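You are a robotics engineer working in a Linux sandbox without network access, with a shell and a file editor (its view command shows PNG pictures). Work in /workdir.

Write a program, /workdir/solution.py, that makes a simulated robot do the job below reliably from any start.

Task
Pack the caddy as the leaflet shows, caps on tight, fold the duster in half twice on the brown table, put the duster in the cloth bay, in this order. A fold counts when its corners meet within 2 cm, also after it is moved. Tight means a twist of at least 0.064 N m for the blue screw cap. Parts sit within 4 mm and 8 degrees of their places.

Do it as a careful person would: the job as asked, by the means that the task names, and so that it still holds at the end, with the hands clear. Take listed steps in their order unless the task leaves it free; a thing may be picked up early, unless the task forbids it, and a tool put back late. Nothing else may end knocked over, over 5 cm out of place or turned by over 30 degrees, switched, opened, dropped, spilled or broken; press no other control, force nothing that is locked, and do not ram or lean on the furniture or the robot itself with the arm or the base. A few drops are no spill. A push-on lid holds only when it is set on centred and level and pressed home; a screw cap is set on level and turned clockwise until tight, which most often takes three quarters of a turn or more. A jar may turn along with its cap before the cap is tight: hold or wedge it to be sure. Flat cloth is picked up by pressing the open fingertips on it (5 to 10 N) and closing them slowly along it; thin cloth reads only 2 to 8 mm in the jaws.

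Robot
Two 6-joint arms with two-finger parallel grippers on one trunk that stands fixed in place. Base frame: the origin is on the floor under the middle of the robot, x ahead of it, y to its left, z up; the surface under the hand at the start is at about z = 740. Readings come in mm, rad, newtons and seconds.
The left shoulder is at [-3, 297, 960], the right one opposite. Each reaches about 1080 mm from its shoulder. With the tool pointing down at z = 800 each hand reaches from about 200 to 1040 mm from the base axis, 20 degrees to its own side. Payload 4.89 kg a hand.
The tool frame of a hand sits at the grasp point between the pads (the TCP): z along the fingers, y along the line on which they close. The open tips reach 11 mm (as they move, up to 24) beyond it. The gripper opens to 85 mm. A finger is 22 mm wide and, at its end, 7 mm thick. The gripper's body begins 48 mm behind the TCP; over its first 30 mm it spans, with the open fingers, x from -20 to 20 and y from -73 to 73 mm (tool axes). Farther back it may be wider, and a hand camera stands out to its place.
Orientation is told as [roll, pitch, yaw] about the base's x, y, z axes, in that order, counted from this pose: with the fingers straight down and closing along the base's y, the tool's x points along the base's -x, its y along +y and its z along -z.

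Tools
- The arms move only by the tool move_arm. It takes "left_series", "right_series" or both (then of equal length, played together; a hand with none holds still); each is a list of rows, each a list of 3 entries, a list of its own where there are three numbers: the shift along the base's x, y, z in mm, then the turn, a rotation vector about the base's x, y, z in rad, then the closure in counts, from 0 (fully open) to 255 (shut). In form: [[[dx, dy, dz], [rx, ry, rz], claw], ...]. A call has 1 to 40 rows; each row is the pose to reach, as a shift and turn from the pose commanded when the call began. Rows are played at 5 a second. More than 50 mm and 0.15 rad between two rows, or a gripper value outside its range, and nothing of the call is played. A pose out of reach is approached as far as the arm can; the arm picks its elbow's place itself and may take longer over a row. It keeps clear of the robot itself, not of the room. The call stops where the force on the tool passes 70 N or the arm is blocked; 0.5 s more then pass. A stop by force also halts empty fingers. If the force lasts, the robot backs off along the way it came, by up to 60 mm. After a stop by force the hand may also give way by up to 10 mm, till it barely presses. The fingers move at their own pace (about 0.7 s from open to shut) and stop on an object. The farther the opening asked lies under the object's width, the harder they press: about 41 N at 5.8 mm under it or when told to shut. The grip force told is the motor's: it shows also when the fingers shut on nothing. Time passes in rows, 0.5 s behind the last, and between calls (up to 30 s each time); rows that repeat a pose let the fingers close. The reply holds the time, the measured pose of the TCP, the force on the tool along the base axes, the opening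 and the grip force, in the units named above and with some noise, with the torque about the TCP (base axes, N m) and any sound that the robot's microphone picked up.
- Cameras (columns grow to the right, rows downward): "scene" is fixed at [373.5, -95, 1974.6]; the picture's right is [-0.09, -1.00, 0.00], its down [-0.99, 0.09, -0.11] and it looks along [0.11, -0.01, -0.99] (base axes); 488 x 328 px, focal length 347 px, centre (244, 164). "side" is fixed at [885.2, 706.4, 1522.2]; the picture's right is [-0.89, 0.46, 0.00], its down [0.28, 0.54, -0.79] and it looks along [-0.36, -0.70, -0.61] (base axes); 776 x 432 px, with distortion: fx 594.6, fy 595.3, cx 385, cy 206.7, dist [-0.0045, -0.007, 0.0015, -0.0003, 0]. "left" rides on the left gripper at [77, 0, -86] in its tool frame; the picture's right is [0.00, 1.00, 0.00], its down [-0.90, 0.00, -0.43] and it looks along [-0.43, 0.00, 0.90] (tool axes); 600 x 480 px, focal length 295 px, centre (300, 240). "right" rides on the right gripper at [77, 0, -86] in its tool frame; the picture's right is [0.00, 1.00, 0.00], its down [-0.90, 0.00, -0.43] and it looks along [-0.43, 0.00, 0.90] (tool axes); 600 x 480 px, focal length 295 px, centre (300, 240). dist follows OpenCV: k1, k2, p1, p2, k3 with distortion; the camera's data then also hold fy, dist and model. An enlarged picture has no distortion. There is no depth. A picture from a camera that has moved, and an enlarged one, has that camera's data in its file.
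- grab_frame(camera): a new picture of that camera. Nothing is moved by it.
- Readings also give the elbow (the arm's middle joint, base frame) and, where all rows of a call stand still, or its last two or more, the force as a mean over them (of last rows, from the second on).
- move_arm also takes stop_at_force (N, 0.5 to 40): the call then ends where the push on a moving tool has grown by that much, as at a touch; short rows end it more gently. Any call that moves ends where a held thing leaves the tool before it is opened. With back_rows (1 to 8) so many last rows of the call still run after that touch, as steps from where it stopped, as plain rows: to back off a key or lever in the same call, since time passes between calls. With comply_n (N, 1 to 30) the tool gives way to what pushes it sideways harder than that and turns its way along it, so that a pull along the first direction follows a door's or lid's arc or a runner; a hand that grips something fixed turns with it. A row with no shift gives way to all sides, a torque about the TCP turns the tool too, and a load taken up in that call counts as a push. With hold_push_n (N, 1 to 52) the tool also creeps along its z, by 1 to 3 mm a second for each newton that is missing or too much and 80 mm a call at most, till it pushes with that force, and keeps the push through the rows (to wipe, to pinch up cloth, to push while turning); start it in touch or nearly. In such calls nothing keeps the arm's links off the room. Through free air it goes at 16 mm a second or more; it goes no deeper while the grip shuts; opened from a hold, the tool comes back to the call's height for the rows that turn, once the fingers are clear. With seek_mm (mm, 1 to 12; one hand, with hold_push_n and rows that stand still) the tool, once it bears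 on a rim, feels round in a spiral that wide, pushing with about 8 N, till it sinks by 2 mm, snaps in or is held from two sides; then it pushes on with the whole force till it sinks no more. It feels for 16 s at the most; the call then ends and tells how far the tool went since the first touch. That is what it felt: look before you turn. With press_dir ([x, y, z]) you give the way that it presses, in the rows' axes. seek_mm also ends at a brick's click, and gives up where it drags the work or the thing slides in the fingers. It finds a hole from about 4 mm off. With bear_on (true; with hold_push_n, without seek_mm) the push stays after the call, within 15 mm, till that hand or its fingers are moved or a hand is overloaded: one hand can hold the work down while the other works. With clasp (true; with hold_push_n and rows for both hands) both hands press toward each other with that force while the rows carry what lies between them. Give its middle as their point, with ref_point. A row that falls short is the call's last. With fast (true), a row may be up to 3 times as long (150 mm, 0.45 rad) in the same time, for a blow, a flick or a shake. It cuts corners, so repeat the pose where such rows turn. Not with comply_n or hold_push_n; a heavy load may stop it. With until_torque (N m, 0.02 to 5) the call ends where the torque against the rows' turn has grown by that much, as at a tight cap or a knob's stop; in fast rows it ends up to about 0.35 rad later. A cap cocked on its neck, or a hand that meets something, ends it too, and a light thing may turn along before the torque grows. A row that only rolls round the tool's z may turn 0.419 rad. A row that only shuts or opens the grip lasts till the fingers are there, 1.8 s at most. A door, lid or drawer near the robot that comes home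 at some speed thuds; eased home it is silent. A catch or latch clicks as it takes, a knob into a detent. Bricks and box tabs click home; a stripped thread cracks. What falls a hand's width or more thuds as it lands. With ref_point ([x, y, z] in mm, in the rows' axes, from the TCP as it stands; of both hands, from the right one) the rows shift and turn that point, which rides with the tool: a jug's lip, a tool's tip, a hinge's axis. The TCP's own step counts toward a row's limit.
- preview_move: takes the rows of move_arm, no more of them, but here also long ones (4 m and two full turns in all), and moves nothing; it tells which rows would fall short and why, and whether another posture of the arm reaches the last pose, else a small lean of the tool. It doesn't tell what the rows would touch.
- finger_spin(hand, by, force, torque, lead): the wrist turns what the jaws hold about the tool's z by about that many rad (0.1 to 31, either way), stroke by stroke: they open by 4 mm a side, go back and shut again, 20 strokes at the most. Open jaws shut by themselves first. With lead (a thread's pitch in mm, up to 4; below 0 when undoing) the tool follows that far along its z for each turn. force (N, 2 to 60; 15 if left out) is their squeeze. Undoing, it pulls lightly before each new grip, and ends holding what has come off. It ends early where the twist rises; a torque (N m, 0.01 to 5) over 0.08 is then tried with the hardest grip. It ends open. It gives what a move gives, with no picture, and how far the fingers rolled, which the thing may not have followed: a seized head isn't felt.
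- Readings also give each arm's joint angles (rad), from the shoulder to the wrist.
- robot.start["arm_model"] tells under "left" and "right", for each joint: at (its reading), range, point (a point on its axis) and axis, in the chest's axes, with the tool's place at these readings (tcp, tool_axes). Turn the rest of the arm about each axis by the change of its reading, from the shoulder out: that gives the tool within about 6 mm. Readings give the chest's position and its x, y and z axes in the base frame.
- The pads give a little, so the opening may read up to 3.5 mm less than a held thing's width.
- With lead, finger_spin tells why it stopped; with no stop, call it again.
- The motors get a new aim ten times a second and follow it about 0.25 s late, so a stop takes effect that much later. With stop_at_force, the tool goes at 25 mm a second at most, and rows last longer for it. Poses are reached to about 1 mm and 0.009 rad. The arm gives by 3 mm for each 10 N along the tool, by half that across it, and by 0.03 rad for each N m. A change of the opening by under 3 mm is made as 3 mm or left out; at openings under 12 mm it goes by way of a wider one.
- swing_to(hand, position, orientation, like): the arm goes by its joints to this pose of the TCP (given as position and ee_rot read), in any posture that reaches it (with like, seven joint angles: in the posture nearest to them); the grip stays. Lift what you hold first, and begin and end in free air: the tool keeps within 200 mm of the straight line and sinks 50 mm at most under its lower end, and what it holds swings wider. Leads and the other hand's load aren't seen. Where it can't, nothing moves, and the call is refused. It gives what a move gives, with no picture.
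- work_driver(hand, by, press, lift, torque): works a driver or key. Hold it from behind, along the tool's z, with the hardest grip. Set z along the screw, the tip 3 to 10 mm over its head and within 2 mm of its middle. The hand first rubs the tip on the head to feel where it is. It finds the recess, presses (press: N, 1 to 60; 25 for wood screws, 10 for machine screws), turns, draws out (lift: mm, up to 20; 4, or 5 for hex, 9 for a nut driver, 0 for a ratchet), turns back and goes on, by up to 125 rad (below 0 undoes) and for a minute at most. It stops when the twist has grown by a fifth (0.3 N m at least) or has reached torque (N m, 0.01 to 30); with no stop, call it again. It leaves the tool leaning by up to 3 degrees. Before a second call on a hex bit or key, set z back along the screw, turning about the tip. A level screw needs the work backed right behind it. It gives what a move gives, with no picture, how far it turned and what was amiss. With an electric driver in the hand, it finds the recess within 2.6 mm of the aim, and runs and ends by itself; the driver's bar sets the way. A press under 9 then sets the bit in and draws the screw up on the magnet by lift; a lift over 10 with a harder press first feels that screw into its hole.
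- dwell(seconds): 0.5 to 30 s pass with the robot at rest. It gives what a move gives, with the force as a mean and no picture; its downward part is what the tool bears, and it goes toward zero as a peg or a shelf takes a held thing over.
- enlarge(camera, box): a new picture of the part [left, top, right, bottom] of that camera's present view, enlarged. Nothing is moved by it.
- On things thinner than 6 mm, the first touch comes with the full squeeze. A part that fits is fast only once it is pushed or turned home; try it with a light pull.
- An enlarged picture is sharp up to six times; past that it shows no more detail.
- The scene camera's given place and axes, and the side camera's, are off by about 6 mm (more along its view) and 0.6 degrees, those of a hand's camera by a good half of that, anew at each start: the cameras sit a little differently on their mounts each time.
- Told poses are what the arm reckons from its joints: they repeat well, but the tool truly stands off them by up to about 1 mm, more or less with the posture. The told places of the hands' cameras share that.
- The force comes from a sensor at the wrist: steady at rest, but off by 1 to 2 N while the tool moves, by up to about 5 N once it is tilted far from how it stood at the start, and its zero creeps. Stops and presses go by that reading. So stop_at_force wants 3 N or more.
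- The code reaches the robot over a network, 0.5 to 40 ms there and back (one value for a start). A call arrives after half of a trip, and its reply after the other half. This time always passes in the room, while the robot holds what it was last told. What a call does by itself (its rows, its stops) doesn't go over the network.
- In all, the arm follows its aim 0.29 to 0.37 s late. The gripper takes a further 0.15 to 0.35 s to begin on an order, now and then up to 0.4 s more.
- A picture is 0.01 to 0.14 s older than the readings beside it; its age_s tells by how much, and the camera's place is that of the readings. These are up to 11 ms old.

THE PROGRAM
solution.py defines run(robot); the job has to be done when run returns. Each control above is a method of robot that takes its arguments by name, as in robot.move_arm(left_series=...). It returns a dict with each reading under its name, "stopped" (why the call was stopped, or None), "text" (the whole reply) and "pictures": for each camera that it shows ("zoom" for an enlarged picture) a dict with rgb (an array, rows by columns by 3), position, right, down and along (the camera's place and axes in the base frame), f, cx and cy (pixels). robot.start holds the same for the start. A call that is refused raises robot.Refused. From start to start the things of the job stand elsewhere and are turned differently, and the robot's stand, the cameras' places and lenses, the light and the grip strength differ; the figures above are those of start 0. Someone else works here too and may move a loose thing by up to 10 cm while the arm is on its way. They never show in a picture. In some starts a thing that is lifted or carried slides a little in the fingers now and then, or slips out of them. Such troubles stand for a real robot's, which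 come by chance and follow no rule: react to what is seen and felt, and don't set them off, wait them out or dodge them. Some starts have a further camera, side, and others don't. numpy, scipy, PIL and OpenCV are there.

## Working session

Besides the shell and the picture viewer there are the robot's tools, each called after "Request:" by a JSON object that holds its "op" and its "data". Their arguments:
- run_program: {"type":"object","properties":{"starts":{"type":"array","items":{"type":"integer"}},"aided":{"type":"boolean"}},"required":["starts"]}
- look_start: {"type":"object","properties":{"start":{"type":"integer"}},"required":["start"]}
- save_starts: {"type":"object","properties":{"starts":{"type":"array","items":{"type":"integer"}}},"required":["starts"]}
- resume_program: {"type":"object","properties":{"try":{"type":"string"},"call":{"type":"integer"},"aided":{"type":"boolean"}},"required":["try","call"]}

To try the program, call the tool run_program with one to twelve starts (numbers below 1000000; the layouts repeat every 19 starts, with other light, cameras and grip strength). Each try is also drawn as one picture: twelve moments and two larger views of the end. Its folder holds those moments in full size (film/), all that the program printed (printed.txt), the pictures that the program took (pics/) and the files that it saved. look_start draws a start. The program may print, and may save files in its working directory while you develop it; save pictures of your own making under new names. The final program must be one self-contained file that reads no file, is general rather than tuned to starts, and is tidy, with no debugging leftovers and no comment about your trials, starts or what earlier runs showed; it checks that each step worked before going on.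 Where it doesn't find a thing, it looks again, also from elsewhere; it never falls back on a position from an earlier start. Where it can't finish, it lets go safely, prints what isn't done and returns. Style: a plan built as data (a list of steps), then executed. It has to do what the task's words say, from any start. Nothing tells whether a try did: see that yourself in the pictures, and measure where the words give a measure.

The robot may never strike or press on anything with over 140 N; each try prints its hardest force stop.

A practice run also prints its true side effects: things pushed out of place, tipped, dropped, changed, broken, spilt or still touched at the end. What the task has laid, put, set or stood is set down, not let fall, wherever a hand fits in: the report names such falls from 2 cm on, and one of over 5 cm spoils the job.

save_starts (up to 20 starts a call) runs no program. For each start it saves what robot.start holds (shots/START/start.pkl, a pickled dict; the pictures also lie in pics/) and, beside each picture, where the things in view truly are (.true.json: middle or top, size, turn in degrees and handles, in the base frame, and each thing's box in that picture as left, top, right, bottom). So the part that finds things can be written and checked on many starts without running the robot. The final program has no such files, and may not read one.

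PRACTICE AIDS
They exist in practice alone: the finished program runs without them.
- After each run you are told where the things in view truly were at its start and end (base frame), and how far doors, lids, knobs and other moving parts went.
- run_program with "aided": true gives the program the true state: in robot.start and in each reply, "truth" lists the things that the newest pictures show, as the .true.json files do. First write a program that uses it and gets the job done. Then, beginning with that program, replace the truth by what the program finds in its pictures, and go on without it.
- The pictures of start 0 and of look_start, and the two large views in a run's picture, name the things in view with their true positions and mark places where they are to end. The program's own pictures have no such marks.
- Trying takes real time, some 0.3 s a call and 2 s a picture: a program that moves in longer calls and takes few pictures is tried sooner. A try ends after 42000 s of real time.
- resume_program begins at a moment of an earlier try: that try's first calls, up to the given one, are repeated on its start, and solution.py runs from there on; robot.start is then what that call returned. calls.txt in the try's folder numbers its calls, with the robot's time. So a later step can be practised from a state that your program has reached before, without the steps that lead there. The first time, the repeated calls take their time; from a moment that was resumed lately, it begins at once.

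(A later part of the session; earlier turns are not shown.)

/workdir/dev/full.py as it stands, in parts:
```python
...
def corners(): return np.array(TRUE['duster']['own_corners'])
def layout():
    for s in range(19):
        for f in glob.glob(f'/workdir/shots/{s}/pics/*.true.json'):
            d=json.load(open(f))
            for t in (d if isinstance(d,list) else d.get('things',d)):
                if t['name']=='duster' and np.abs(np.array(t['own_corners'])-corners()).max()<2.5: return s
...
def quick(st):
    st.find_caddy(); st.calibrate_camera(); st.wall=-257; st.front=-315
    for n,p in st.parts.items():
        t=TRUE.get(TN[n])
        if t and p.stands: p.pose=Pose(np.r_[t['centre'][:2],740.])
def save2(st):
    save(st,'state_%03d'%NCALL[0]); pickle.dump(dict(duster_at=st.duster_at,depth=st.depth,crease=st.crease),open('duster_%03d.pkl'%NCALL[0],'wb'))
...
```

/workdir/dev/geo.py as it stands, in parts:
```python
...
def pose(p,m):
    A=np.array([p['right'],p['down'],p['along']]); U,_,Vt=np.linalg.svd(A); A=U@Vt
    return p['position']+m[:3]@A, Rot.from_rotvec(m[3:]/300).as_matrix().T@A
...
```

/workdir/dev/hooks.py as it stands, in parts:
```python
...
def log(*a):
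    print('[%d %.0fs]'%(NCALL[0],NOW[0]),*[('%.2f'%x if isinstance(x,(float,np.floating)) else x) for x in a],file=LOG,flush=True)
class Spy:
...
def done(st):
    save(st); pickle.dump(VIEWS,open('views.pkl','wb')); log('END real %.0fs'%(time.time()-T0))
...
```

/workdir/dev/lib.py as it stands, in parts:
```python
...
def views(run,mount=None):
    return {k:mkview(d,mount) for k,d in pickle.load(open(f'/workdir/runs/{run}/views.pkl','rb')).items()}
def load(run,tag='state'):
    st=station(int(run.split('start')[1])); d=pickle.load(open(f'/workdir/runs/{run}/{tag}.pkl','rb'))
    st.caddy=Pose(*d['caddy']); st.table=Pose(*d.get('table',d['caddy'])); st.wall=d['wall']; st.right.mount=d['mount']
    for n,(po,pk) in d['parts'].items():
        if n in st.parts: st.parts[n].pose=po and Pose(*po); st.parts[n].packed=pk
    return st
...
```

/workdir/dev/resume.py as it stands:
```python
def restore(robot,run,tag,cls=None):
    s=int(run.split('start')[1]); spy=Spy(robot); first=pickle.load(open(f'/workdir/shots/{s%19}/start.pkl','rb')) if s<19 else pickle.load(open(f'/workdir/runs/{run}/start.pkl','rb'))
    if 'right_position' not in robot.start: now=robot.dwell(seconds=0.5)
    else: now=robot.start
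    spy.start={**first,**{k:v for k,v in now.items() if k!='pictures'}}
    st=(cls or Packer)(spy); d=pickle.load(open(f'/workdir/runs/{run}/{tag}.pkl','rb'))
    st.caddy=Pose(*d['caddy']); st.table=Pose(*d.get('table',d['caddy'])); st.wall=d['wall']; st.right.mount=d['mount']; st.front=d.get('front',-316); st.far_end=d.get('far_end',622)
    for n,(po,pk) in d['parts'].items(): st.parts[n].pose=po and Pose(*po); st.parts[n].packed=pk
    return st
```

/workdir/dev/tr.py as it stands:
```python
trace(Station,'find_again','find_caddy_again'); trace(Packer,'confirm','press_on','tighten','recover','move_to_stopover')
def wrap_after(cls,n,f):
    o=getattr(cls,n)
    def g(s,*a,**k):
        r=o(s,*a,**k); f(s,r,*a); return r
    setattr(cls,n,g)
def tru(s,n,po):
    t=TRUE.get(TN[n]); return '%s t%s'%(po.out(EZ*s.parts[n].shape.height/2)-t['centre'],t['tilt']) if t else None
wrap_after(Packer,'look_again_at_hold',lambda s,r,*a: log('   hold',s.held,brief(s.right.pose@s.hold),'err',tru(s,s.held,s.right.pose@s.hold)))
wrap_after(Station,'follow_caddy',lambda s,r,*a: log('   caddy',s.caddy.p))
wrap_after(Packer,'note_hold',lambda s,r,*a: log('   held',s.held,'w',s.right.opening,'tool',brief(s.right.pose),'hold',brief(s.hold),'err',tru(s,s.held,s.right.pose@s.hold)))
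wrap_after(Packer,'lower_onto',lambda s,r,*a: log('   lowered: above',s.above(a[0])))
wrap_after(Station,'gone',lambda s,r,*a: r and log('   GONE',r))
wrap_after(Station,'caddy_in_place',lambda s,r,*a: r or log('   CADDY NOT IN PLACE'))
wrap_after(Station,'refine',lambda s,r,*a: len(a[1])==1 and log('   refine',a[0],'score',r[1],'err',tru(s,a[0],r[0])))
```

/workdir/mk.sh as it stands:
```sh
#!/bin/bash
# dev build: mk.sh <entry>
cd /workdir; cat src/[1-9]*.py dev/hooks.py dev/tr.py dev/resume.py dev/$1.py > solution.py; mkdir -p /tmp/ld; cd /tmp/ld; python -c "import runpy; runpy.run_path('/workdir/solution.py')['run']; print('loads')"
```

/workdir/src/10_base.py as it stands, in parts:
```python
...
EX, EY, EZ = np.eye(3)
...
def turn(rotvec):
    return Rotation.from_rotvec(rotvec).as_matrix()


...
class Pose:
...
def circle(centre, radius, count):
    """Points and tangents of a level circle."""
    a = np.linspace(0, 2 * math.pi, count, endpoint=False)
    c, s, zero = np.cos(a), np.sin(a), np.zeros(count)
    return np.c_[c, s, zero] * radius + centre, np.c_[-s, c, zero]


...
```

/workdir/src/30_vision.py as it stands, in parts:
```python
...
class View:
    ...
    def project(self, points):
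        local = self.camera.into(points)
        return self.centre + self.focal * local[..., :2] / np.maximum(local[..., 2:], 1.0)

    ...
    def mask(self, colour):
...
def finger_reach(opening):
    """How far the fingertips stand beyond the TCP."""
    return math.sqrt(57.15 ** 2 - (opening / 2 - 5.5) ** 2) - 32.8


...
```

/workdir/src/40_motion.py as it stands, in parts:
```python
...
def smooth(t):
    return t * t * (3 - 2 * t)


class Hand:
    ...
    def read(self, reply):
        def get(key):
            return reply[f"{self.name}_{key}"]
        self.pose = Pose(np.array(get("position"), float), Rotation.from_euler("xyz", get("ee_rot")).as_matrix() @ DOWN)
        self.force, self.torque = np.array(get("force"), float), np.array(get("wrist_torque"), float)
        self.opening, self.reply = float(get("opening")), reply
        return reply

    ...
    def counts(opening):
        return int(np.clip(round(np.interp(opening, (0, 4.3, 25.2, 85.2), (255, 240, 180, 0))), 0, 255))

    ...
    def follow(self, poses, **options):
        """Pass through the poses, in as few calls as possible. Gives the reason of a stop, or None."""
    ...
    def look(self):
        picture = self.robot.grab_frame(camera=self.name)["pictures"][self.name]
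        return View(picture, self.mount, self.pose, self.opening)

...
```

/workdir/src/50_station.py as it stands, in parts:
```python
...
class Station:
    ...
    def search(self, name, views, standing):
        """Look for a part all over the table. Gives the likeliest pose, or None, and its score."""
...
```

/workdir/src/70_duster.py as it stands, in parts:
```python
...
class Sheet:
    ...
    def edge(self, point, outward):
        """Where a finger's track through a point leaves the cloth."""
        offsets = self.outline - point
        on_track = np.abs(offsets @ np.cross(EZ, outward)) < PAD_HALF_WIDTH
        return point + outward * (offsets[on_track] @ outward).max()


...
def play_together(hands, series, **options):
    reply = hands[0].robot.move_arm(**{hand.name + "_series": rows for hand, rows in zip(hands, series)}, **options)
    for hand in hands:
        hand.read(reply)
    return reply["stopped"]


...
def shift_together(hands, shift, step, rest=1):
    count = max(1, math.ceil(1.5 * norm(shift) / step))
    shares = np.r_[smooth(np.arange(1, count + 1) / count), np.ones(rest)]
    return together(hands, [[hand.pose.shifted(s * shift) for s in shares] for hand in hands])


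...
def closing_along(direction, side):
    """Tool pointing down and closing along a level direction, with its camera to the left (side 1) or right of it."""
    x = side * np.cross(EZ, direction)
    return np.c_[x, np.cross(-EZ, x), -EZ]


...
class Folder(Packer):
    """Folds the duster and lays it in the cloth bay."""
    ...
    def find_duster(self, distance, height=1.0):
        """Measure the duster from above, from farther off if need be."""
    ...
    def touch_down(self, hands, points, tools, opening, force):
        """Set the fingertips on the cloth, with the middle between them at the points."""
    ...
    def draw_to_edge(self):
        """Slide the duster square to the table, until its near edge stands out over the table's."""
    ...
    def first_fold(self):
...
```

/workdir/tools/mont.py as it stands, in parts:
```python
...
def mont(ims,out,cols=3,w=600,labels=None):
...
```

View /workdir/runs/033_start19/film.png

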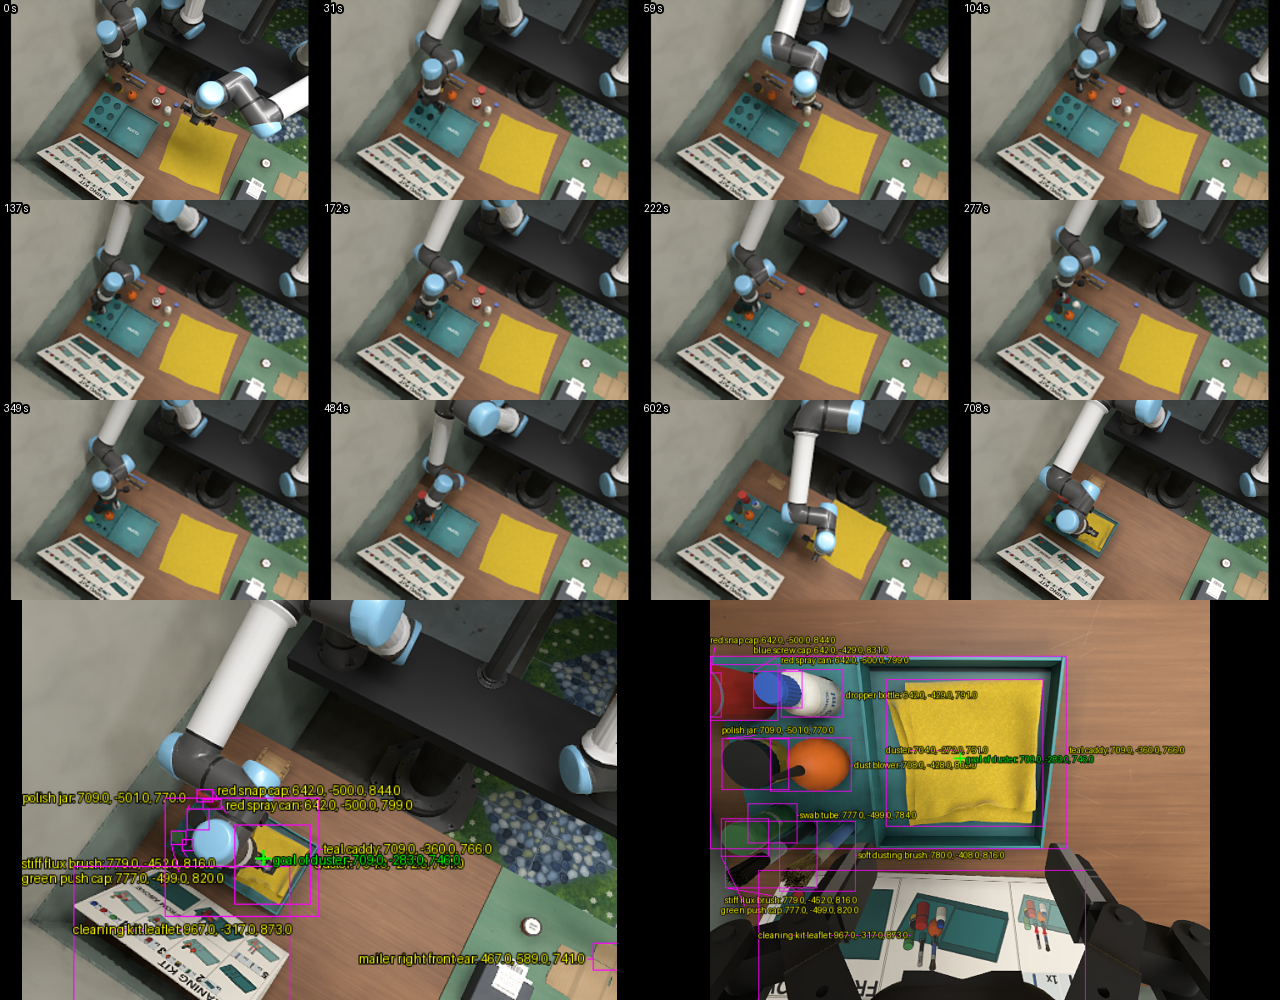

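```bash
cd /workdir && cat dev/lib.py dev/v2.py dev/vv.py dev/v3.py dev/v4.py dev/pin.py; tools/lg.sh 033_start19 247 306 | grep -v "## " | head -40
```

```text
import sys,pickle,time,glob; sys.path.insert(0,'/workdir/tools'); from truth import truth; from mont import mont
exec(''.join(open(f).read() for f in sorted(glob.glob('/workdir/src/[1-8]*.py'))))
np.set_printoptions(precision=2,suppress=True,linewidth=170)
TN={'dropper bottle':'dropper bottle','spray can':'red spray can','dust blower':'dust blower','polish jar':'polish jar','swab tube':'swab tube','blue cap':'blue screw cap','red cap':'red snap cap','green cap':'green push cap','blue brush':'soft dusting brush','black brush':'stiff flux brush'}
class Obj: pass
def station(s):
    r=Obj(); r.start=pickle.load(open(f'/workdir/shots/{s%19}/start.pkl','rb')); return Station(r)
def mkview(d,mount=None):
    p=dict(d); p['rgb']=cv2.imdecode(d['rgb'],1)
    v=View(p,np.zeros(6) if mount is None else mount,d['hand'] and Pose(*d['hand']),d['w'])
    if mount is None: v.camera=Pose(*d['cam']); v.eye=v.camera.p
    v.call=d['call']; return v
def views(run,mount=None):
    return {k:mkview(d,mount) for k,d in pickle.load(open(f'/workdir/runs/{run}/views.pkl','rb')).items()}
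def load(run,tag='state'):
    st=station(int(run.split('start')[1])); d=pickle.load(open(f'/workdir/runs/{run}/{tag}.pkl','rb'))
    st.caddy=Pose(*d['caddy']); st.table=Pose(*d.get('table',d['caddy'])); st.wall=d['wall']; st.right.mount=d['mount']
    for n,(po,pk) in d['parts'].items():
        if n in st.parts: st.parts[n].pose=po and Pose(*po); st.parts[n].packed=pk
    return st
def draw(v,items,scale=1.0):
    im=cv2.resize(v.rgb,None,fx=scale,fy=scale,interpolation=cv2.INTER_CUBIC); im=(255*(im/255.)**.75).astype(np.uint8)
    for sh,po in items:
        for u in v.project(visible_contour(v,sh,po,())[0])*scale: cv2.circle(im,(int(u[0]),int(u[1])),1,(0,255,255),-1)
    return im
def load2(run,tag='state'):
    s=int(run.split('start')[1]); r=Obj(); r.start=pickle.load(open(f'/workdir/runs/{run}/start.pkl','rb')); st=Folder(r)
    d=pickle.load(open(f'/workdir/runs/{run}/{tag}.pkl','rb'))
    st.caddy=Pose(*d['caddy']); st.table=Pose(*d['table']); st.wall=d['wall']; st.front=d['front']; st.far_end=d['far_end']; st.right.mount=d['mount']
    for n,(po,pk) in d['parts'].items(): st.parts[n].pose=po and Pose(*po); st.parts[n].packed=pk
    return st
def state_at(run,n): return [f for f in sorted(glob.glob(f'/workdir/runs/{run}/state_*.pkl')) if int(f[-7:-4])<=n][-1].split('/')[-1][:-4]
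# v2.py : montage of last 'seen' views (after fold1, after fold2) for runs
import sys,re; exec(open('/workdir/dev/lib.py').read())
ims=[];ks=[]
idx=[int(x) for x in sys.argv[1].split(',')]
for run in sys.argv[4:]:
    vs=pickle.load(open(f'/workdir/runs/{run}/views.pkl','rb'))
    L=[int(m[1]) for l in open(f'/workdir/runs/{run}/log.txt') for m in [re.match(r'\[(\d+) .*## seen ',l)] if m]
    for i in idx:
        if i<len(L) and L[i] in vs: ims.append((255*(cv2.imdecode(vs[L[i]]['rgb'],1)/255.)**.8).astype(np.uint8)); ks.append(run[4:]+' %d'%i)
mont(ims,'/workdir/view/b.png',int(sys.argv[2]),int(sys.argv[3]),ks)
# vv.py tag cols w runs... : montage of the views logged under '## tag'
import sys,re; exec(open('/workdir/dev/lib.py').read())
ims=[];ks=[]
for run in sys.argv[4:]:
    vs=pickle.load(open(f'/workdir/runs/{run}/views.pkl','rb'))
    for tag in sys.argv[1].split(','):
        for l in open(f'/workdir/runs/{run}/log.txt'):
            m=re.match(r'\[(\d+) .*## '+tag+' ',l)
            if m and int(m[1]) in vs: ims.append((255*(cv2.imdecode(vs[int(m[1])]['rgb'],1)/255.)**.8).astype(np.uint8)); ks.append(run[4:]+' '+tag)
mont(ims,'/workdir/view/b.png',int(sys.argv[2]),int(sys.argv[3]),ks)
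import sys,re; exec(open('/workdir/dev/lib.py').read())
ims=[];ks=[]
for run in sys.argv[4:]:
    vs=pickle.load(open(f'/workdir/runs/{run}/views.pkl','rb'))
    for j,l in enumerate([l for l in open(f'/workdir/runs/{run}/log.txt') if '## T' in l][:int(sys.argv[1])]):
        for k in (int(l.split()[-1]),int(l.split()[0][1:])):
            ims.append((255*(cv2.imdecode(vs[k]['rgb'],1)/255.)**.7).astype(np.uint8)); ks.append(run[4:]+' %d %s'%(j,l.split()[-2]))
mont(ims,'/workdir/view/b.png',int(sys.argv[2]),int(sys.argv[3]),ks)
import sys,re; exec(open('/workdir/dev/lib.py').read())
ims=[];ks=[]
for run in sys.argv[1:]:
    vs=views(run); st=load2(run)
    for k in sorted(vs)[-5:-1]:
        v=vs[k]; im=v.rgb.copy(); m=v.mask('yellow'); im[m]=(im[m]*.5+(128,0,128)).astype(np.uint8); ims.append(im); ks.append('%s %d %s'%(run[4:],k,sheet_in(v,st.table,4) is not None))
mont(ims,'/workdir/view/b.png',4,400,ks)
exec(open('/workdir/dev/full.py').read().split('def run(')[0])
def pinch_test(st,tilt=0,W=42,out=3,F=7,inset=80,grow=0,share=1.0):
    h=st.right; sheet=st.find_duster(330,4); point,toward=st.crease
    way,point=np.cross(EZ,toward),point+toward*(st.depth/2-inset); edge=sheet.edge(point,-way)
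    c0=corners(); R=closing_along(way,-1); ax=np.cross(way,EZ); lean=ax*math.radians(tilt)
    st.touch_down([h],[edge+way*(W/2-out)],[turn(lean)@R],W,F); tq=h.torque@ax/max(h.force[2],1)*1000; z0=h.pose.p[2]-finger_reach(W)-st.table_z
    n=int(W/7)+3; claws=np.r_[np.linspace(h.claw,255,n+1)[1:],255,255]
    rows=[[(way*min(i/(n-1),1)*(share*W/2+1+math.radians(grow)*-24)).tolist(),(ax*math.radians(grow)*min(i/(n-1),1)).tolist(),int(k)] for i,k in enumerate(claws)]
    play_together([h],[rows],hold_push_n=F,press_dir=[0,0,-1]); h.claw=255; w=h.opening; z1=h.pose.p[2]-finger_reach(w)-st.table_z
    h.look_at(np.array([h.pose.out(EZ*15)]),45); k1=NCALL[0]; c1=corners()
    a=h.pose; L=323-2*W-22
    path=[Pose(a.p+way*L*smooth(t)+EZ*(100*math.sin(math.pi*t)**.9+18*smooth(t)),a.R) for t in np.linspace(0,1,24)[1:15]]
    h.follow(path+path[-1:]); h.look(); c2=corners()
    d=lambda c,i:'(%d,%d,%d)'%((c[i]-c0[i])@ax,(c[i]-c0[i])@way,c[i][2]-740)
    log('## T',dict(tilt=tilt,W=W,out=out,F=F,inset=inset,grow=grow,share=share).values(),'off %d'%((c0[3]-c0[0])@way),'arm %d z %.1f %.1f w %.1f %.1f'%(tq,z0,z1,w,h.opening),'slid %d'%((c1[1]-c0[1])@way),'c0',d(c2,0),'c3',d(c2,3),'OK' if norm(c2[0]-c2[3])<30 else 'BAD',k1)
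    back=[Pose(x.p-way*22*(i/14)+EZ*12*(i/14),x.R) for i,x in enumerate(path[::-1]+[a])]
    h.follow(back); h.claw=h.counts(20); shift_together([h],0*EZ,1,4); shift_together([h],-way*45,8); shift_together([h],90*EZ,35,0)
    return norm(c2[0]-c2[3])<30
def run(robot):
    st=Folder(Spy(robot)); V=eval(open('/workdir/dev/variant').read())[layout()]
    try:
        quick(st); st.draw_to_edge(); st.first_fold(); save2(st)
        for v in V: pinch_test(st,**v)
    finally: done(st)
[247 546s] confirm blue brush -> True true [780.0, -408.0, 816.0] t0 
[247 546s] ===== draw the duster to the table's edge
[253 570s] move_arm {'hold_push_n': 6.0} -> [515.3 -47. 764.7] F [-0.8 -0.9 8.4] Tz -0.01 w 0.00
[254 572s] move_arm {'hold_push_n': 6.0} -> [515.3 -47. 764.7] F [-0.2 -0.6 5.3] Tz -0.01 w 0.00
[255 576s] move_arm {'hold_push_n': 6.0} -> [407.1 -26.4 764.7] F [2.3 0.1 5.2] Tz -0.03 w 0.00
[257 585s] ===== fold the duster in half
[265 612s] move_arm {'hold_push_n': 7.0} -> [679.3 -20. 763.9] F [ 0.1 -0.5 7. ] Tz 0.01 w 36.00
[266 616s] move_arm {'hold_push_n': 7.0} -> [661.3 -19.8 764.8] F [ 2.3 -0.1 7.8] Tz -0.02 w 2.50
[271 634s] ===== fold the duster in half again
[276 648s] move_arm {'hold_push_n': 7.0} -> [451.4 218.4 762.3] F [0.8 0.7 7.4] Tz 0.02 w 45.90
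[277 652s] move_arm {'hold_push_n': 7.0} -> [451.3 195.5 765.4] F [0.6 3. 6.6] Tz -0.02 w 4.00
[281 663s] ===== grip
[283 666s] hook 276.75 [ 0.13 0.75 -0.64] [0.11 0.63 0.77] 54.83 [-329. 297.81 -16. ]
[288 674s] move_arm {'stop_at_force': 8} -> [378.5 -99.9 757.8] F [ 0.8 -0.2 1.5] Tz 0.11 w 55.20
[295 682s] ===== tow
[298 696s] ===== release
[306 708s] END real 1705s
```

```bash
cd /workdir && python - <<'E'
exec(open('/workdir/dev/lib.py').read())
run='033_start19'; vs=views(run); ks=[k for k in sorted(vs) if k>=270]
print(ks)
sel=[ks[i] for i in (0,1,2,5,6,7,8,-2,-1)]
mont([(255*(vs[k].rgb/255.)**.8).astype(np.uint8) for k in sel],'/workdir/view/b.png',3,500,[str(k) for k in sel])
E
```

```text
[273, 283, 285, 287, 289, 291, 293, 295, 298, 300, 302, 304, 306]
```

View /workdir/view/b.png

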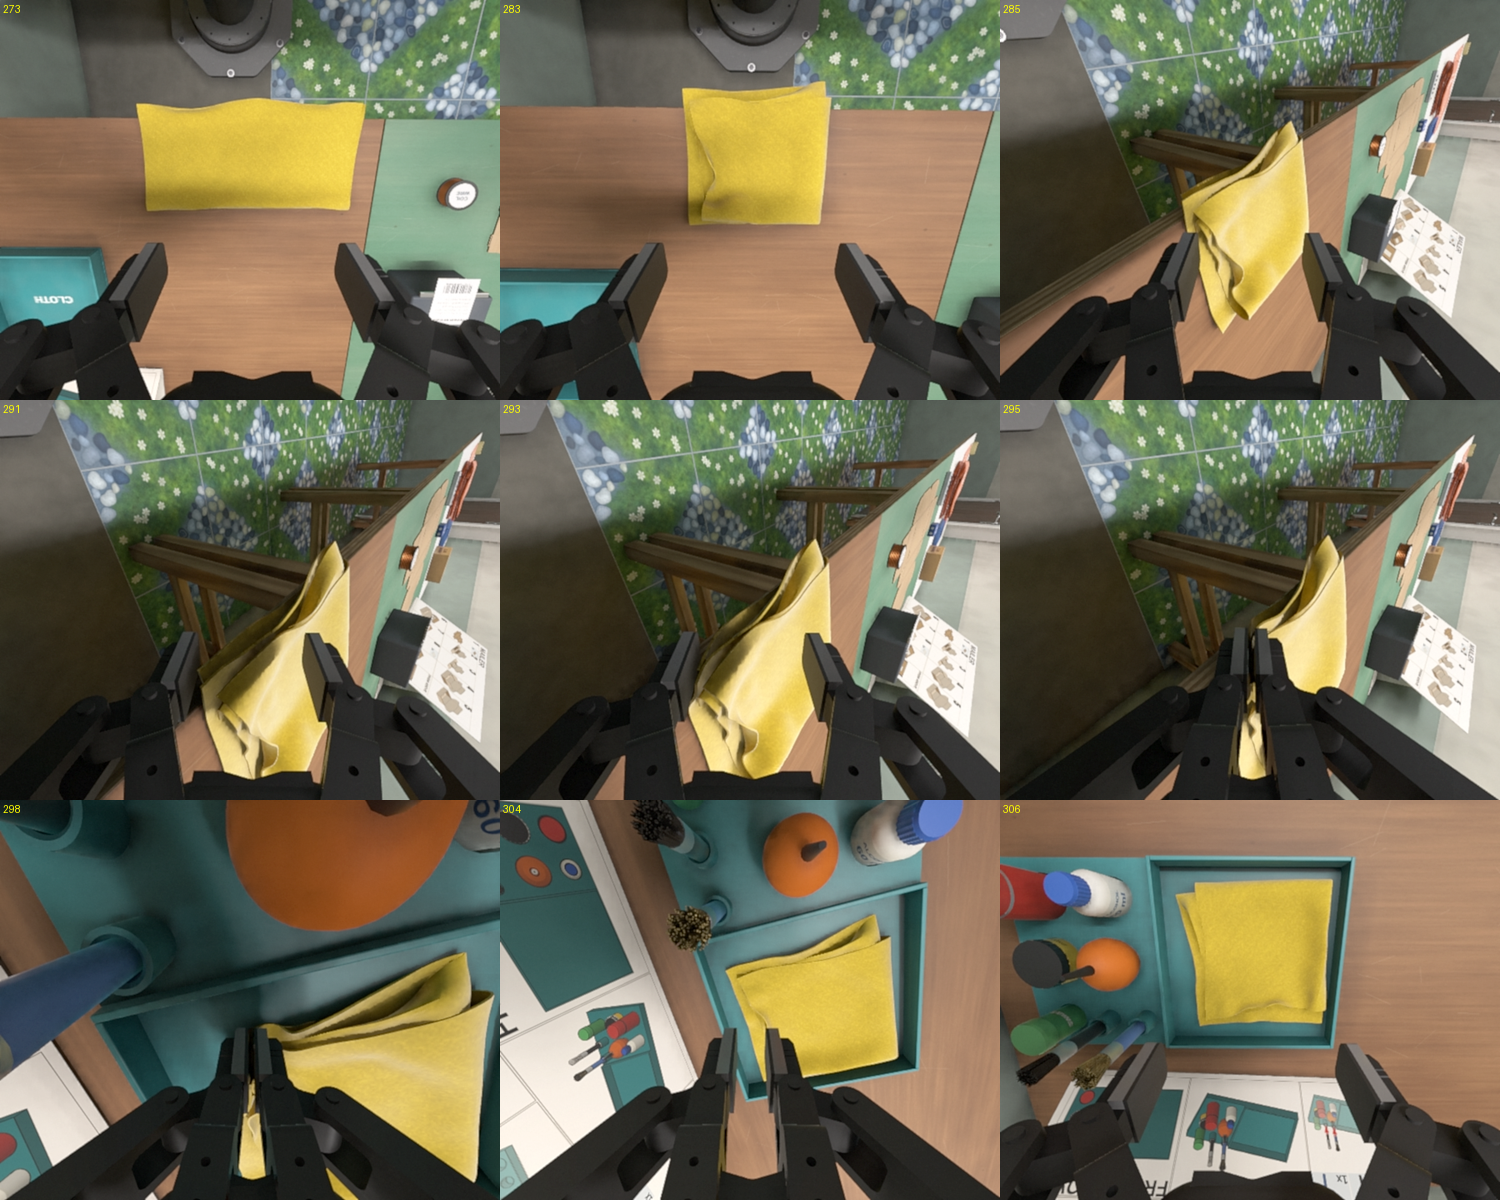

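```bash
cd /workdir && ls runs | cut -d_ -f1 | uniq -c | tr '\n' ' '; which gcc cc g++ clang; python -c "import numba" ; python -c "import mujoco"; for n in 024 025 026 027 028 029 030; do for r in runs/${n}_*; do echo "$r $(grep -h '] layout' $r/log.txt | cut -d' ' -f5- | cut -c1-90) | $(grep -h '## seen' $r/log.txt | sed -n 4p | sed 's/.*3d //; s/ top.*//; s/, /,/g')"; done; done 2>&1 | cut -c6-170
```

```text
      1 002       1 003       1 004       1 005       1 006       4 007       1 008       1 009       1 010       1 011       4 012       1 013       4 014       4 015       1 016       4 017       2 018       1 019       1 020      10 021       4 022       8 023      12 024       1 025       4 026       4 027      12 028      12 029       2 030       6 031      12 032       1 033 024_start0  | 
024_start1  | 
024_start10  | 
024_start11  | 
024_start12  | 
024_start2  | 
024_start3  | 
024_start4  | 
024_start5  | 
024_start6  | 
024_start7  | 
024_start8  | 
025_start2  | 
026_start0  | 
026_start3  | 
026_start4  | 
026_start7  | 
027_start0  | 28.11 xy 14.56 z [725. 702. 713. 729.] open 0.25
027_start3  | 
027_start4  | 
027_start7  | 28.30 xy 22.63 z [719. 703. 714. 720.] open 0.25
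028_start0 {'OVERHANG': 22} | 190 c1 [-332,306,-5] rel [[-2,-7,10],[90,47,34],[8,177,-35]]
028_start1 {'OVERHANG': 26, 'depth': 20, 'H': 100} | 191 c1 [-332,282,-18] rel [[-6,-9,8],[62,86,23],[0,178,-28]]
028_start10 {'OVERHANG': 24} | 17 c1 [-333,296,-19] rel [[-3,-5,10],[2,-9,14],[1,-3,16]]
028_start12 {'OVERHANG': 28, 'depth': 26, 'tilt': 60, 'H': 100} | 188 c1 [-330,231,-22] rel [[-5,-8,6],[37,94,34],[7,173,-44]]
028_start16 {'OVERHANG': 20, 'push': 20} | 18 c1 [-335,294,-8] rel [[-3,-7,1],[0,-10,3],[8,0,14]]
028_start2 {'OVERHANG': 22} | 13 c1 [-332,283,-8] rel [[0,-4,3],[7,-8,8],[2,-1,7]]
028_start3 {'OVERHANG': 18, 'H': 55} | 186 c1 [-328,288,0] rel [[0,-6,11],[88,61,30],[-12,174,-33]]
028_start4 {'OVERHANG': 26, 'depth': 22, 'tilt': 60} | 18 c1 [-332,280,-23] rel [[-6,-2,5],[4,-4,17],[-1,2,16]]
028_start5 {'OVERHANG': 18, 'depth': 18, 'H': 100} | 
028_start6 {'OVERHANG': 22, 'depth': 22, 'push': 8} | 184 c1 [-333,283,-3] rel [[-2,-7,7],[17,1,8],[9,170,-43]]
028_start7 {'OVERHANG': 18, 'H': 100} | 175 c1 [-327,283,1] rel [[1,-5,12],[90,58,27],[-19,164,-28]]
028_start8 {'OVERHANG': 22, 'depth': 20, 'tilt': 60, 'H': 55} | 185 c1 [-335,271,-11] rel [[-1,-6,12],[80,53,50],[17,175,-19]]
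029_start0  | 
029_start1  | 
029_start10  | 
029_start12  | 
029_start16  | 
029_start17  | 
029_start2  | 
029_start3  | 
029_start4  | 
029_start5  | 
029_start7  | 
029_start9  | 
030_start12 {'f2_tilt': 14} | 299 c1 [-332,257,-6] rel [[-11,8,-7],[26,61,11],[-16,299,-1]]
030_start3 {'f2_tilt': 7} | 293 c1 [-329,270,-2] rel [[-10,5,3],[11,24,18],[-18,292,-18]]which: no gcc in (/usr/local/sbin:/usr/local/bin:/usr/sbin:/usr/bin:/sbin:/bin)
which: no cc in (/usr/local/sbin:/usr/local/bin:/usr/sbin:/usr/bin:/sbin:/bin)
which: no g++ in (/usr/local/sbin:/usr/local/bin:/usr/sbin:/usr/bin:/sbin:/bin)
which: no clang in (/usr/local/sbin:/usr/local/bin:/usr/sbin:/usr/bin:/sbin:/bin)
Traceback (most recent call last):
  File "<string>", line 1, in <module>
    import numba
ModuleNotFoundError: No module named 'numba'
```

```bash
cd /workdir && grep -h "## T" runs/031_*/log.txt | sed 's/dict_values//; s/.*## T//' | cut -c1-170
```

```text
 ([2, 42, 3, 7, 80, 0, 1.0]) off 0 arm 26 z 1.0 2.5 w 3.1 2.9 slid -5 c0 (-34,142,110) c3 (-32,189,139) BAD 48
 ([2, 42, 3, 7, 80, 4, 1.0]) off 2 arm 31 z 1.4 1.5 w 3.6 3.6 slid -6 c0 (-37,159,86) c3 (-29,149,110) OK 61
 ([3.5, 42, 3, 7, 80, 0, 1.0]) off 0 arm -21 z 1.1 1.4 w 7.0 6.3 slid -2 c0 (-18,153,94) c3 (-14,157,103) OK 48
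 ([2, 42, 3, 7, 80, 4, 1.0]) off 4 arm -14 z 1.0 1.3 w 5.2 2.8 slid -3 c0 (-45,144,97) c3 (-34,133,100) OK 48
 ([-2, 42, 3, 7, 80, 0, 1.0]) off 3 arm 25 z 2.8 2.4 w 4.9 2.8 slid -4 c0 (-49,146,84) c3 (-40,135,90) OK 61
 ([0, 42, 3, 7, 80, 0, 1.0]) off -4 arm 8 z 1.7 1.8 w 3.5 3.5 slid -7 c0 (-18,141,97) c3 (-38,140,107) OK 74
 ([0, 42, 3, 12, 80, 0, 1.0]) off 2 arm 33 z 1.6 1.9 w 7.0 5.9 slid -4 c0 (-22,155,84) c3 (-16,154,110) OK 48
 ([2, 42, 3, 12, 80, 0, 1.0]) off -1 arm 8 z 1.0 1.5 w 8.1 3.7 slid -4 c0 (-11,157,113) c3 (-6,170,123) OK 61
 ([3.5, 42, 3, 7, 80, 0, 1.0]) off 0 arm -18 z 1.2 1.7 w 8.5 8.1 slid -6 c0 (-35,144,92) c3 (-22,153,125) BAD 74
 ([1.5, 52, 3, 7, 80, 0, 1.0]) off 0 arm 30 z 1.0 1.9 w 3.7 3.3 slid -7 c0 (-37,153,100) c3 (-27,154,105) OK 87
 ([2, 42, 3, 7, 80, 0, 0.5]) off -1 arm 10 z 1.2 1.9 w 3.7 3.3 slid -12 c0 (-12,151,106) c3 (-27,145,109) OK 100
 ([1.5, 52, 3, 7, 80, 0, 1.0]) off 0 arm 23 z 1.1 1.9 w 7.2 3.2 slid -4 c0 (-42,142,97) c3 (-36,139,117) OK 52
 ([2, 42, 3, 7, 80, 0, 1.0]) off -3 arm 30 z 1.3 1.8 w 4.3 3.6 slid -3 c0 (-27,148,88) c3 (-20,150,106) OK 65
 ([0, 42, 3, 12, 80, 0, 1.0]) off -5 arm 28 z 1.5 1.8 w 2.9 2.9 slid -4 c0 (-24,147,86) c3 (-17,154,113) OK 78
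 ([-2, 42, 3, 7, 80, 0, 1.0]) off -5 arm 33 z 2.7 2.1 w 4.0 3.6 slid -5 c0 (-20,147,90) c3 (-14,154,117) OK 91
 ([0, 42, -5, 7, 80, 0, 1.0]) off -1 arm -10 z 1.8 2.1 w 3.6 2.4 slid 0 c0 (10,111,-38) c3 (-42,146,102) BAD 48
 ([2, 42, 3, 7, 80, 4, 1.0]) off -128 arm 33 z 0.8 1.3 w 3.6 3.1 slid -5 c0 (14,73,-2) c3 (-20,166,91) BAD 61
 ([0, 42, -5, 7, 80, 0, 1.0]) off -173 arm 19 z 1.6 1.8 w 3.1 3.1 slid -3 c0 (14,31,9) c3 (-50,168,105) BAD 74
 ([2, 42, 3, 12, 80, 0, 1.0]) off -163 arm 18 z 0.8 1.5 w 2.9 2.4 slid -2 c0 (-17,0,-46) c3 (-32,159,102) BAD 87
```

```bash
cd /workdir && python - <<'E'
exec(open('/workdir/dev/lib.py').read())
import re
ims=[];ks=[]
for run in ['028_start10','028_start16','028_start2','028_start4','028_start6','033_start19']:
    vs=views(run)
    L=[int(m[1]) for l in open(f'/workdir/runs/{run}/log.txt') for m in [re.match(r'\[(\d+) .*## seen ',l)] if m]
    v=vs[L[3]]; d=pickle.load(open(f'/workdir/runs/{run}/views.pkl','rb'))[L[3]]
    m=v.mask('yellow'); ys,xs=np.nonzero(m); cx,cy=int(np.median(xs)),int(np.median(ys))
    x0,y0=max(cx-120,0),max(cy-120,0)
    im=cv2.resize(v.rgb[y0:y0+240,x0:x0+240],None,fx=2,fy=2,interpolation=cv2.INTER_CUBIC)
    g=cv2.createCLAHE(4,(3,3)).apply(im[...,1]); im=np.dstack([g]*3)
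    for i,c in enumerate(v.project(np.array(d['corners']))):
        p=((c-(x0,y0))*2).astype(int); cv2.circle(im,tuple(int(a) for a in p),3,[(255,0,0),(0,255,0),(0,0,255),(255,0,255)][i],-1)
    ims.append(im); ks.append(run)
mont(ims,'/workdir/view/b.png',3,480,ks)
E
```

```text
(no output)
```

View /workdir/view/b.png

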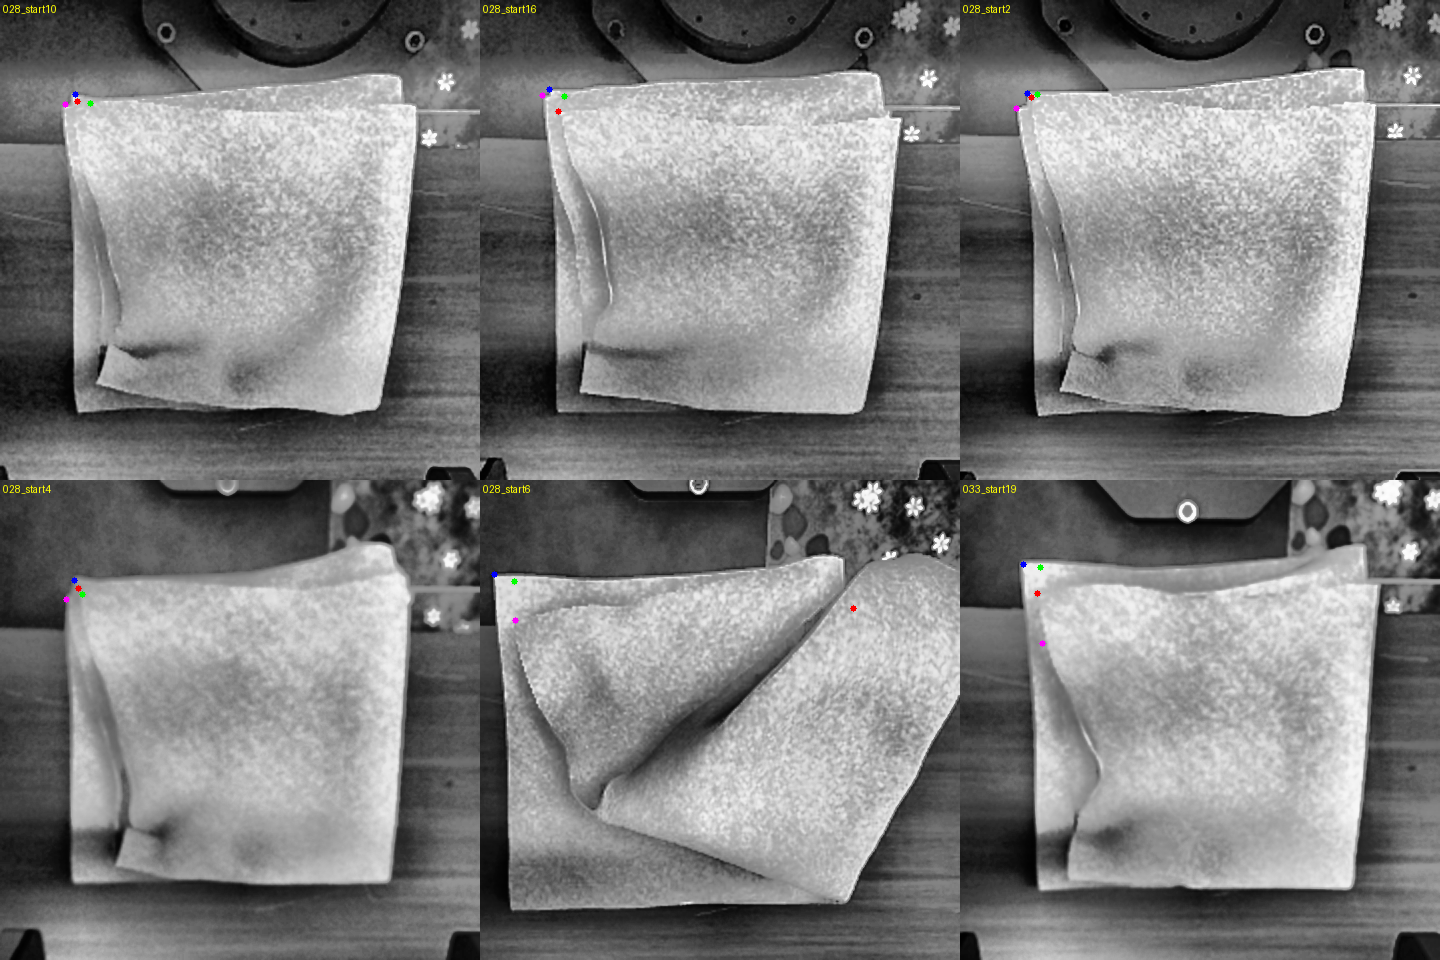

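```bash
cd /workdir && python - <<'E'
import glob,re,numpy as np
np.set_printoptions(precision=1,suppress=True,linewidth=170)
for r in sorted(glob.glob('runs/02[89]_*')+glob.glob('runs/03[013]_*')):
    L=[l for l in open(r+'/log.txt') if '## seen' in l]
    if len(L)<3: continue
    out=[]
    for l in L[1:3]:
        m=re.search(r'c1 (\[.*?\]) rel (\[\[.*?\]\])',l); c1=np.array(eval(m[1])); c2,c3,c0=np.array(eval(m[2])); out.append((c1,c2,c3,c0))
    a,b=out
    print(r[5:],'flat c1',a[0][:2],'c2',a[1][:2],'c3-c0',(a[2]-a[3])[:2],'| c1',b[0],'c2-c1',b[1],'c3-c0',b[2]-b[3],'c0',b[3])
E
```

```text
028_start0 flat c1 [-332  299] c2 [319  -8] c3-c0 [321  -4] | c1 [-331  300   -4] c2-c1 [-1 -7 11] c3-c0 [ -6 -10   7] c0 [  2 321   4]
028_start1 flat c1 [-333  278] c2 [317  -7] c3-c0 [315  -4] | c1 [-334  277  -12] c2-c1 [-4 -8  8] c3-c0 [ -7 -10   7] c0 [  0 321  -4]
028_start10 flat c1 [-334  290] c2 [317  -8] c3-c0 [320  -6] | c1 [-334  290  -17] c2-c1 [-4 -5 15] c3-c0 [-3 -8 12] c0 [ -2 321   5]
028_start12 flat c1 [-334  269] c2 [314  -7] c3-c0 [316  -5] | c1 [-335  270  -17] c2-c1 [-4 -7  7] c3-c0 [ -9 -11   4] c0 [ -1 322   3]
028_start16 flat c1 [-336  288] c2 [318  -9] c3-c0 [322  -5] | c1 [-336  290   -4] c2-c1 [-4 -6 10] c3-c0 [-4 -8 11] c0 [  3 320   3]
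028_start2 flat c1 [-332  279] c2 [320  -4] c3-c0 [321  -2] | c1 [-333  278   -5] c2-c1 [ 0 -3 11] c3-c0 [ 2 -5 17] c0 [ -3 321  -4]
028_start3 flat c1 [-332  282] c2 [321  -6] c3-c0 [323  -5] | c1 [-328  282    0] c2-c1 [ 1 -6 12] c3-c0 [ -3 -11  13] c0 [  0 323   0]
028_start4 flat c1 [-332  281] c2 [313  -7] c3-c0 [315  -6] | c1 [-332  281  -21] c2-c1 [-7 -2  9] c3-c0 [-4 -7 16] c0 [ -2 323   3]
028_start6 flat c1 [-335  278] c2 [318  -8] c3-c0 [321  -5] | c1 [-333  279   -2] c2-c1 [ 0 -7 11] c3-c0 [-3 -9 12] c0 [  1 321   1]
028_start7 flat c1 [-331  276] c2 [323  -6] c3-c0 [323  -5] | c1 [-327  276    1] c2-c1 [ 1 -4 12] c3-c0 [ -2 -11  10] c0 [  0 324   1]
028_start8 flat c1 [-334  275] c2 [318  -7] c3-c0 [320  -6] | c1 [-335  274  -12] c2-c1 [-2 -5 14] c3-c0 [-3 -9 13] c0 [ -1 322   1]
030_start12 flat c1 [-334  279] c2 [321  -7] c3-c0 [323  -7] | c1 [-330  278   -3] c2-c1 [-12   8  -6] c3-c0 [ 4 -2 11] c0 [ -2 324   2]
030_start3 flat c1 [-333  281] c2 [321  -8] c3-c0 [322  -6] | c1 [-328  280   -1] c2-c1 [-11   6   7] c3-c0 [ 5 -1  8] c0 [ -3 323   1]
031_start0 flat c1 [-331  280] c2 [319  -5] c3-c0 [321  -1] | c1 [-331  280   -3] c2-c1 [-9  4  6] c3-c0 [ 7  1 10] c0 [ -3 320   1]
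031_start1 flat c1 [-332  281] c2 [322  -7] c3-c0 [321  -5] | c1 [-327  281   -1] c2-c1 [-16   6   1] c3-c0 [4 1 7] c0 [ -2 320   2]
031_start2 flat c1 [-333  279] c2 [320  -5] c3-c0 [322  -3] | c1 [-332  281   -6] c2-c1 [-9  1  5] c3-c0 [-2 -5 10] c0 [ -2 319   4]
031_start3 flat c1 [-332  279] c2 [321  -6] c3-c0 [323  -5] | c1 [-328  280    0] c2-c1 [-11   7   0] c3-c0 [ 2 -2  5] c0 [  1 323   3]
031_start4 flat c1 [-334  280] c2 [322  -7] c3-c0 [323  -7] | c1 [-330  280   -2] c2-c1 [-10   7   7] c3-c0 [10  0 11] c0 [ -1 323   2]
031_start7 flat c1 [-309  288] c2 [299 -15] c3-c0 [322  -4] | c1 [-320  285   17] c2-c1 [-23   6   0] c3-c0 [6 2 9] c0 [-11 316 -17]
033_start19 flat c1 [-331  280] c2 [319  -5] c3-c0 [321  -3] | c1 [-330  281   -3] c2-c1 [-1 -5 12] c3-c0 [-1 -6  8] c0 [ -2 319   2]
```

```bash
cd /workdir && cat > dev/f2.py <<'E'
exec(open('/workdir/dev/full.py').read().split('def run(')[0])
def fold2(st,inset=80,W=46,out=7,tilt=1.5,short=26,height=20,sweep=52,arc=100,du=0,end_tilt=0,rel=None,F=7,side_in=0,yaw=0,peeks=1,over=0):
    h=st.right; sheet=st.find_duster(380,4); point,toward=st.crease
    way,point=np.cross(EZ,toward),point+toward*(st.depth/2-inset); edge,place=sheet.edge(point,-way),sheet.edge(point,way)
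    R=closing_along(way,-1); ax=np.cross(way,EZ); lean=ax*math.radians(tilt); c00=corners()
    def pk(tag):
        if not peeks: return
        h.look(); c=corners(); f=lambda p:'(%d,%d,%d)'%(-(p-c00[1])@toward,-(p-c00[1])@way,p[2]-740)
        log('## P',tag,'tip',f(h.pose.out(EZ*finger_reach(h.opening))),'c0',f(c[0]),'c3',f(c[3]),'c1',f(c[1]),'c2',f(c[2]),'w',h.opening)
    st.touch_down([h],[edge+way*(W/2-out)],[turn(lean)@R],W,F)
    n=int(W/7)+3; claws=np.r_[np.linspace(h.claw,255,n+1)[1:],255,255]
    rows=[[(way*min(i/(n-1),1)*(W/2+1)).tolist(),[0,0,0],int(k)] for i,k in enumerate(claws)]
    play_together([h],[rows],hold_push_n=F,press_dir=[0,0,-1]); h.claw=255; pk('pinch')
    start=h.pose.out(EZ*finger_reach(0)); goal=place-way*(W-out+1+short)+EZ*height-toward*du
    def at(t):
        Rt=turn(lean*(1-smooth(t)))@turn(ax*math.radians(end_tilt)*smooth(t))@turn(EZ*math.radians(yaw)*smooth(t))@R
        p=start+(goal-start)*smooth(t)+EZ*arc*math.sin(math.pi*t)**.9+(toward*side_in+way*over)*math.sin(math.pi*t**3)
        return Pose(p-Rt[:,2]*finger_reach(0),Rt)
    path=[at(t) for t in np.linspace(0,1,24)[1:]]
    if peeks:
        for a,b in((0,14),(14,20),(20,23)): h.follow(path[a:b]); pk('t%d'%b)
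    else: h.follow(path)
    h.claw=h.counts(rel or height); shift_together([h],0*EZ,1,4); pk('open')
    shift_together([h],way*sweep,8); pk('swept')
    shift_together([h],90*EZ,35,0); st.duster_at=(edge+3*place)/4
    st.find_duster(300,4)
def run(robot):
    st=Folder(Spy(robot)); V=eval(open('/workdir/dev/variant').read())[layout()]; log('layout',0,V)
    try:
        quick(st); st.draw_to_edge(); st.first_fold(); save2(st); fold2(st,**V)
    except Exception as e: log('CRASH',traceback.format_exc()); print('CRASH',repr(e)[:200])
    finally: done(st)
E
cat > dev/variant <<'E'
{0:dict(inset=35,short=14),1:dict(inset=50,short=18),2:dict(inset=65,short=22),3:dict(inset=80),
 4:dict(inset=35,short=14),7:dict(inset=50,short=18),9:dict(inset=50,short=18,end_tilt=-35),10:dict(inset=65,short=22,end_tilt=35)}
E
./mk.sh f2; python -c "
exec(open('/workdir/dev/lib.py').read())
way=-EY; ax=np.cross(way,EZ); print(ax,(turn(ax*0.5)@closing_along(way,-1))[:,2], closing_along(way,-1)[:,0])"
```

```text
loads
[-1.  0.  0.] [ 0.   -0.48 -0.88] [-1. -0. -0.]
```

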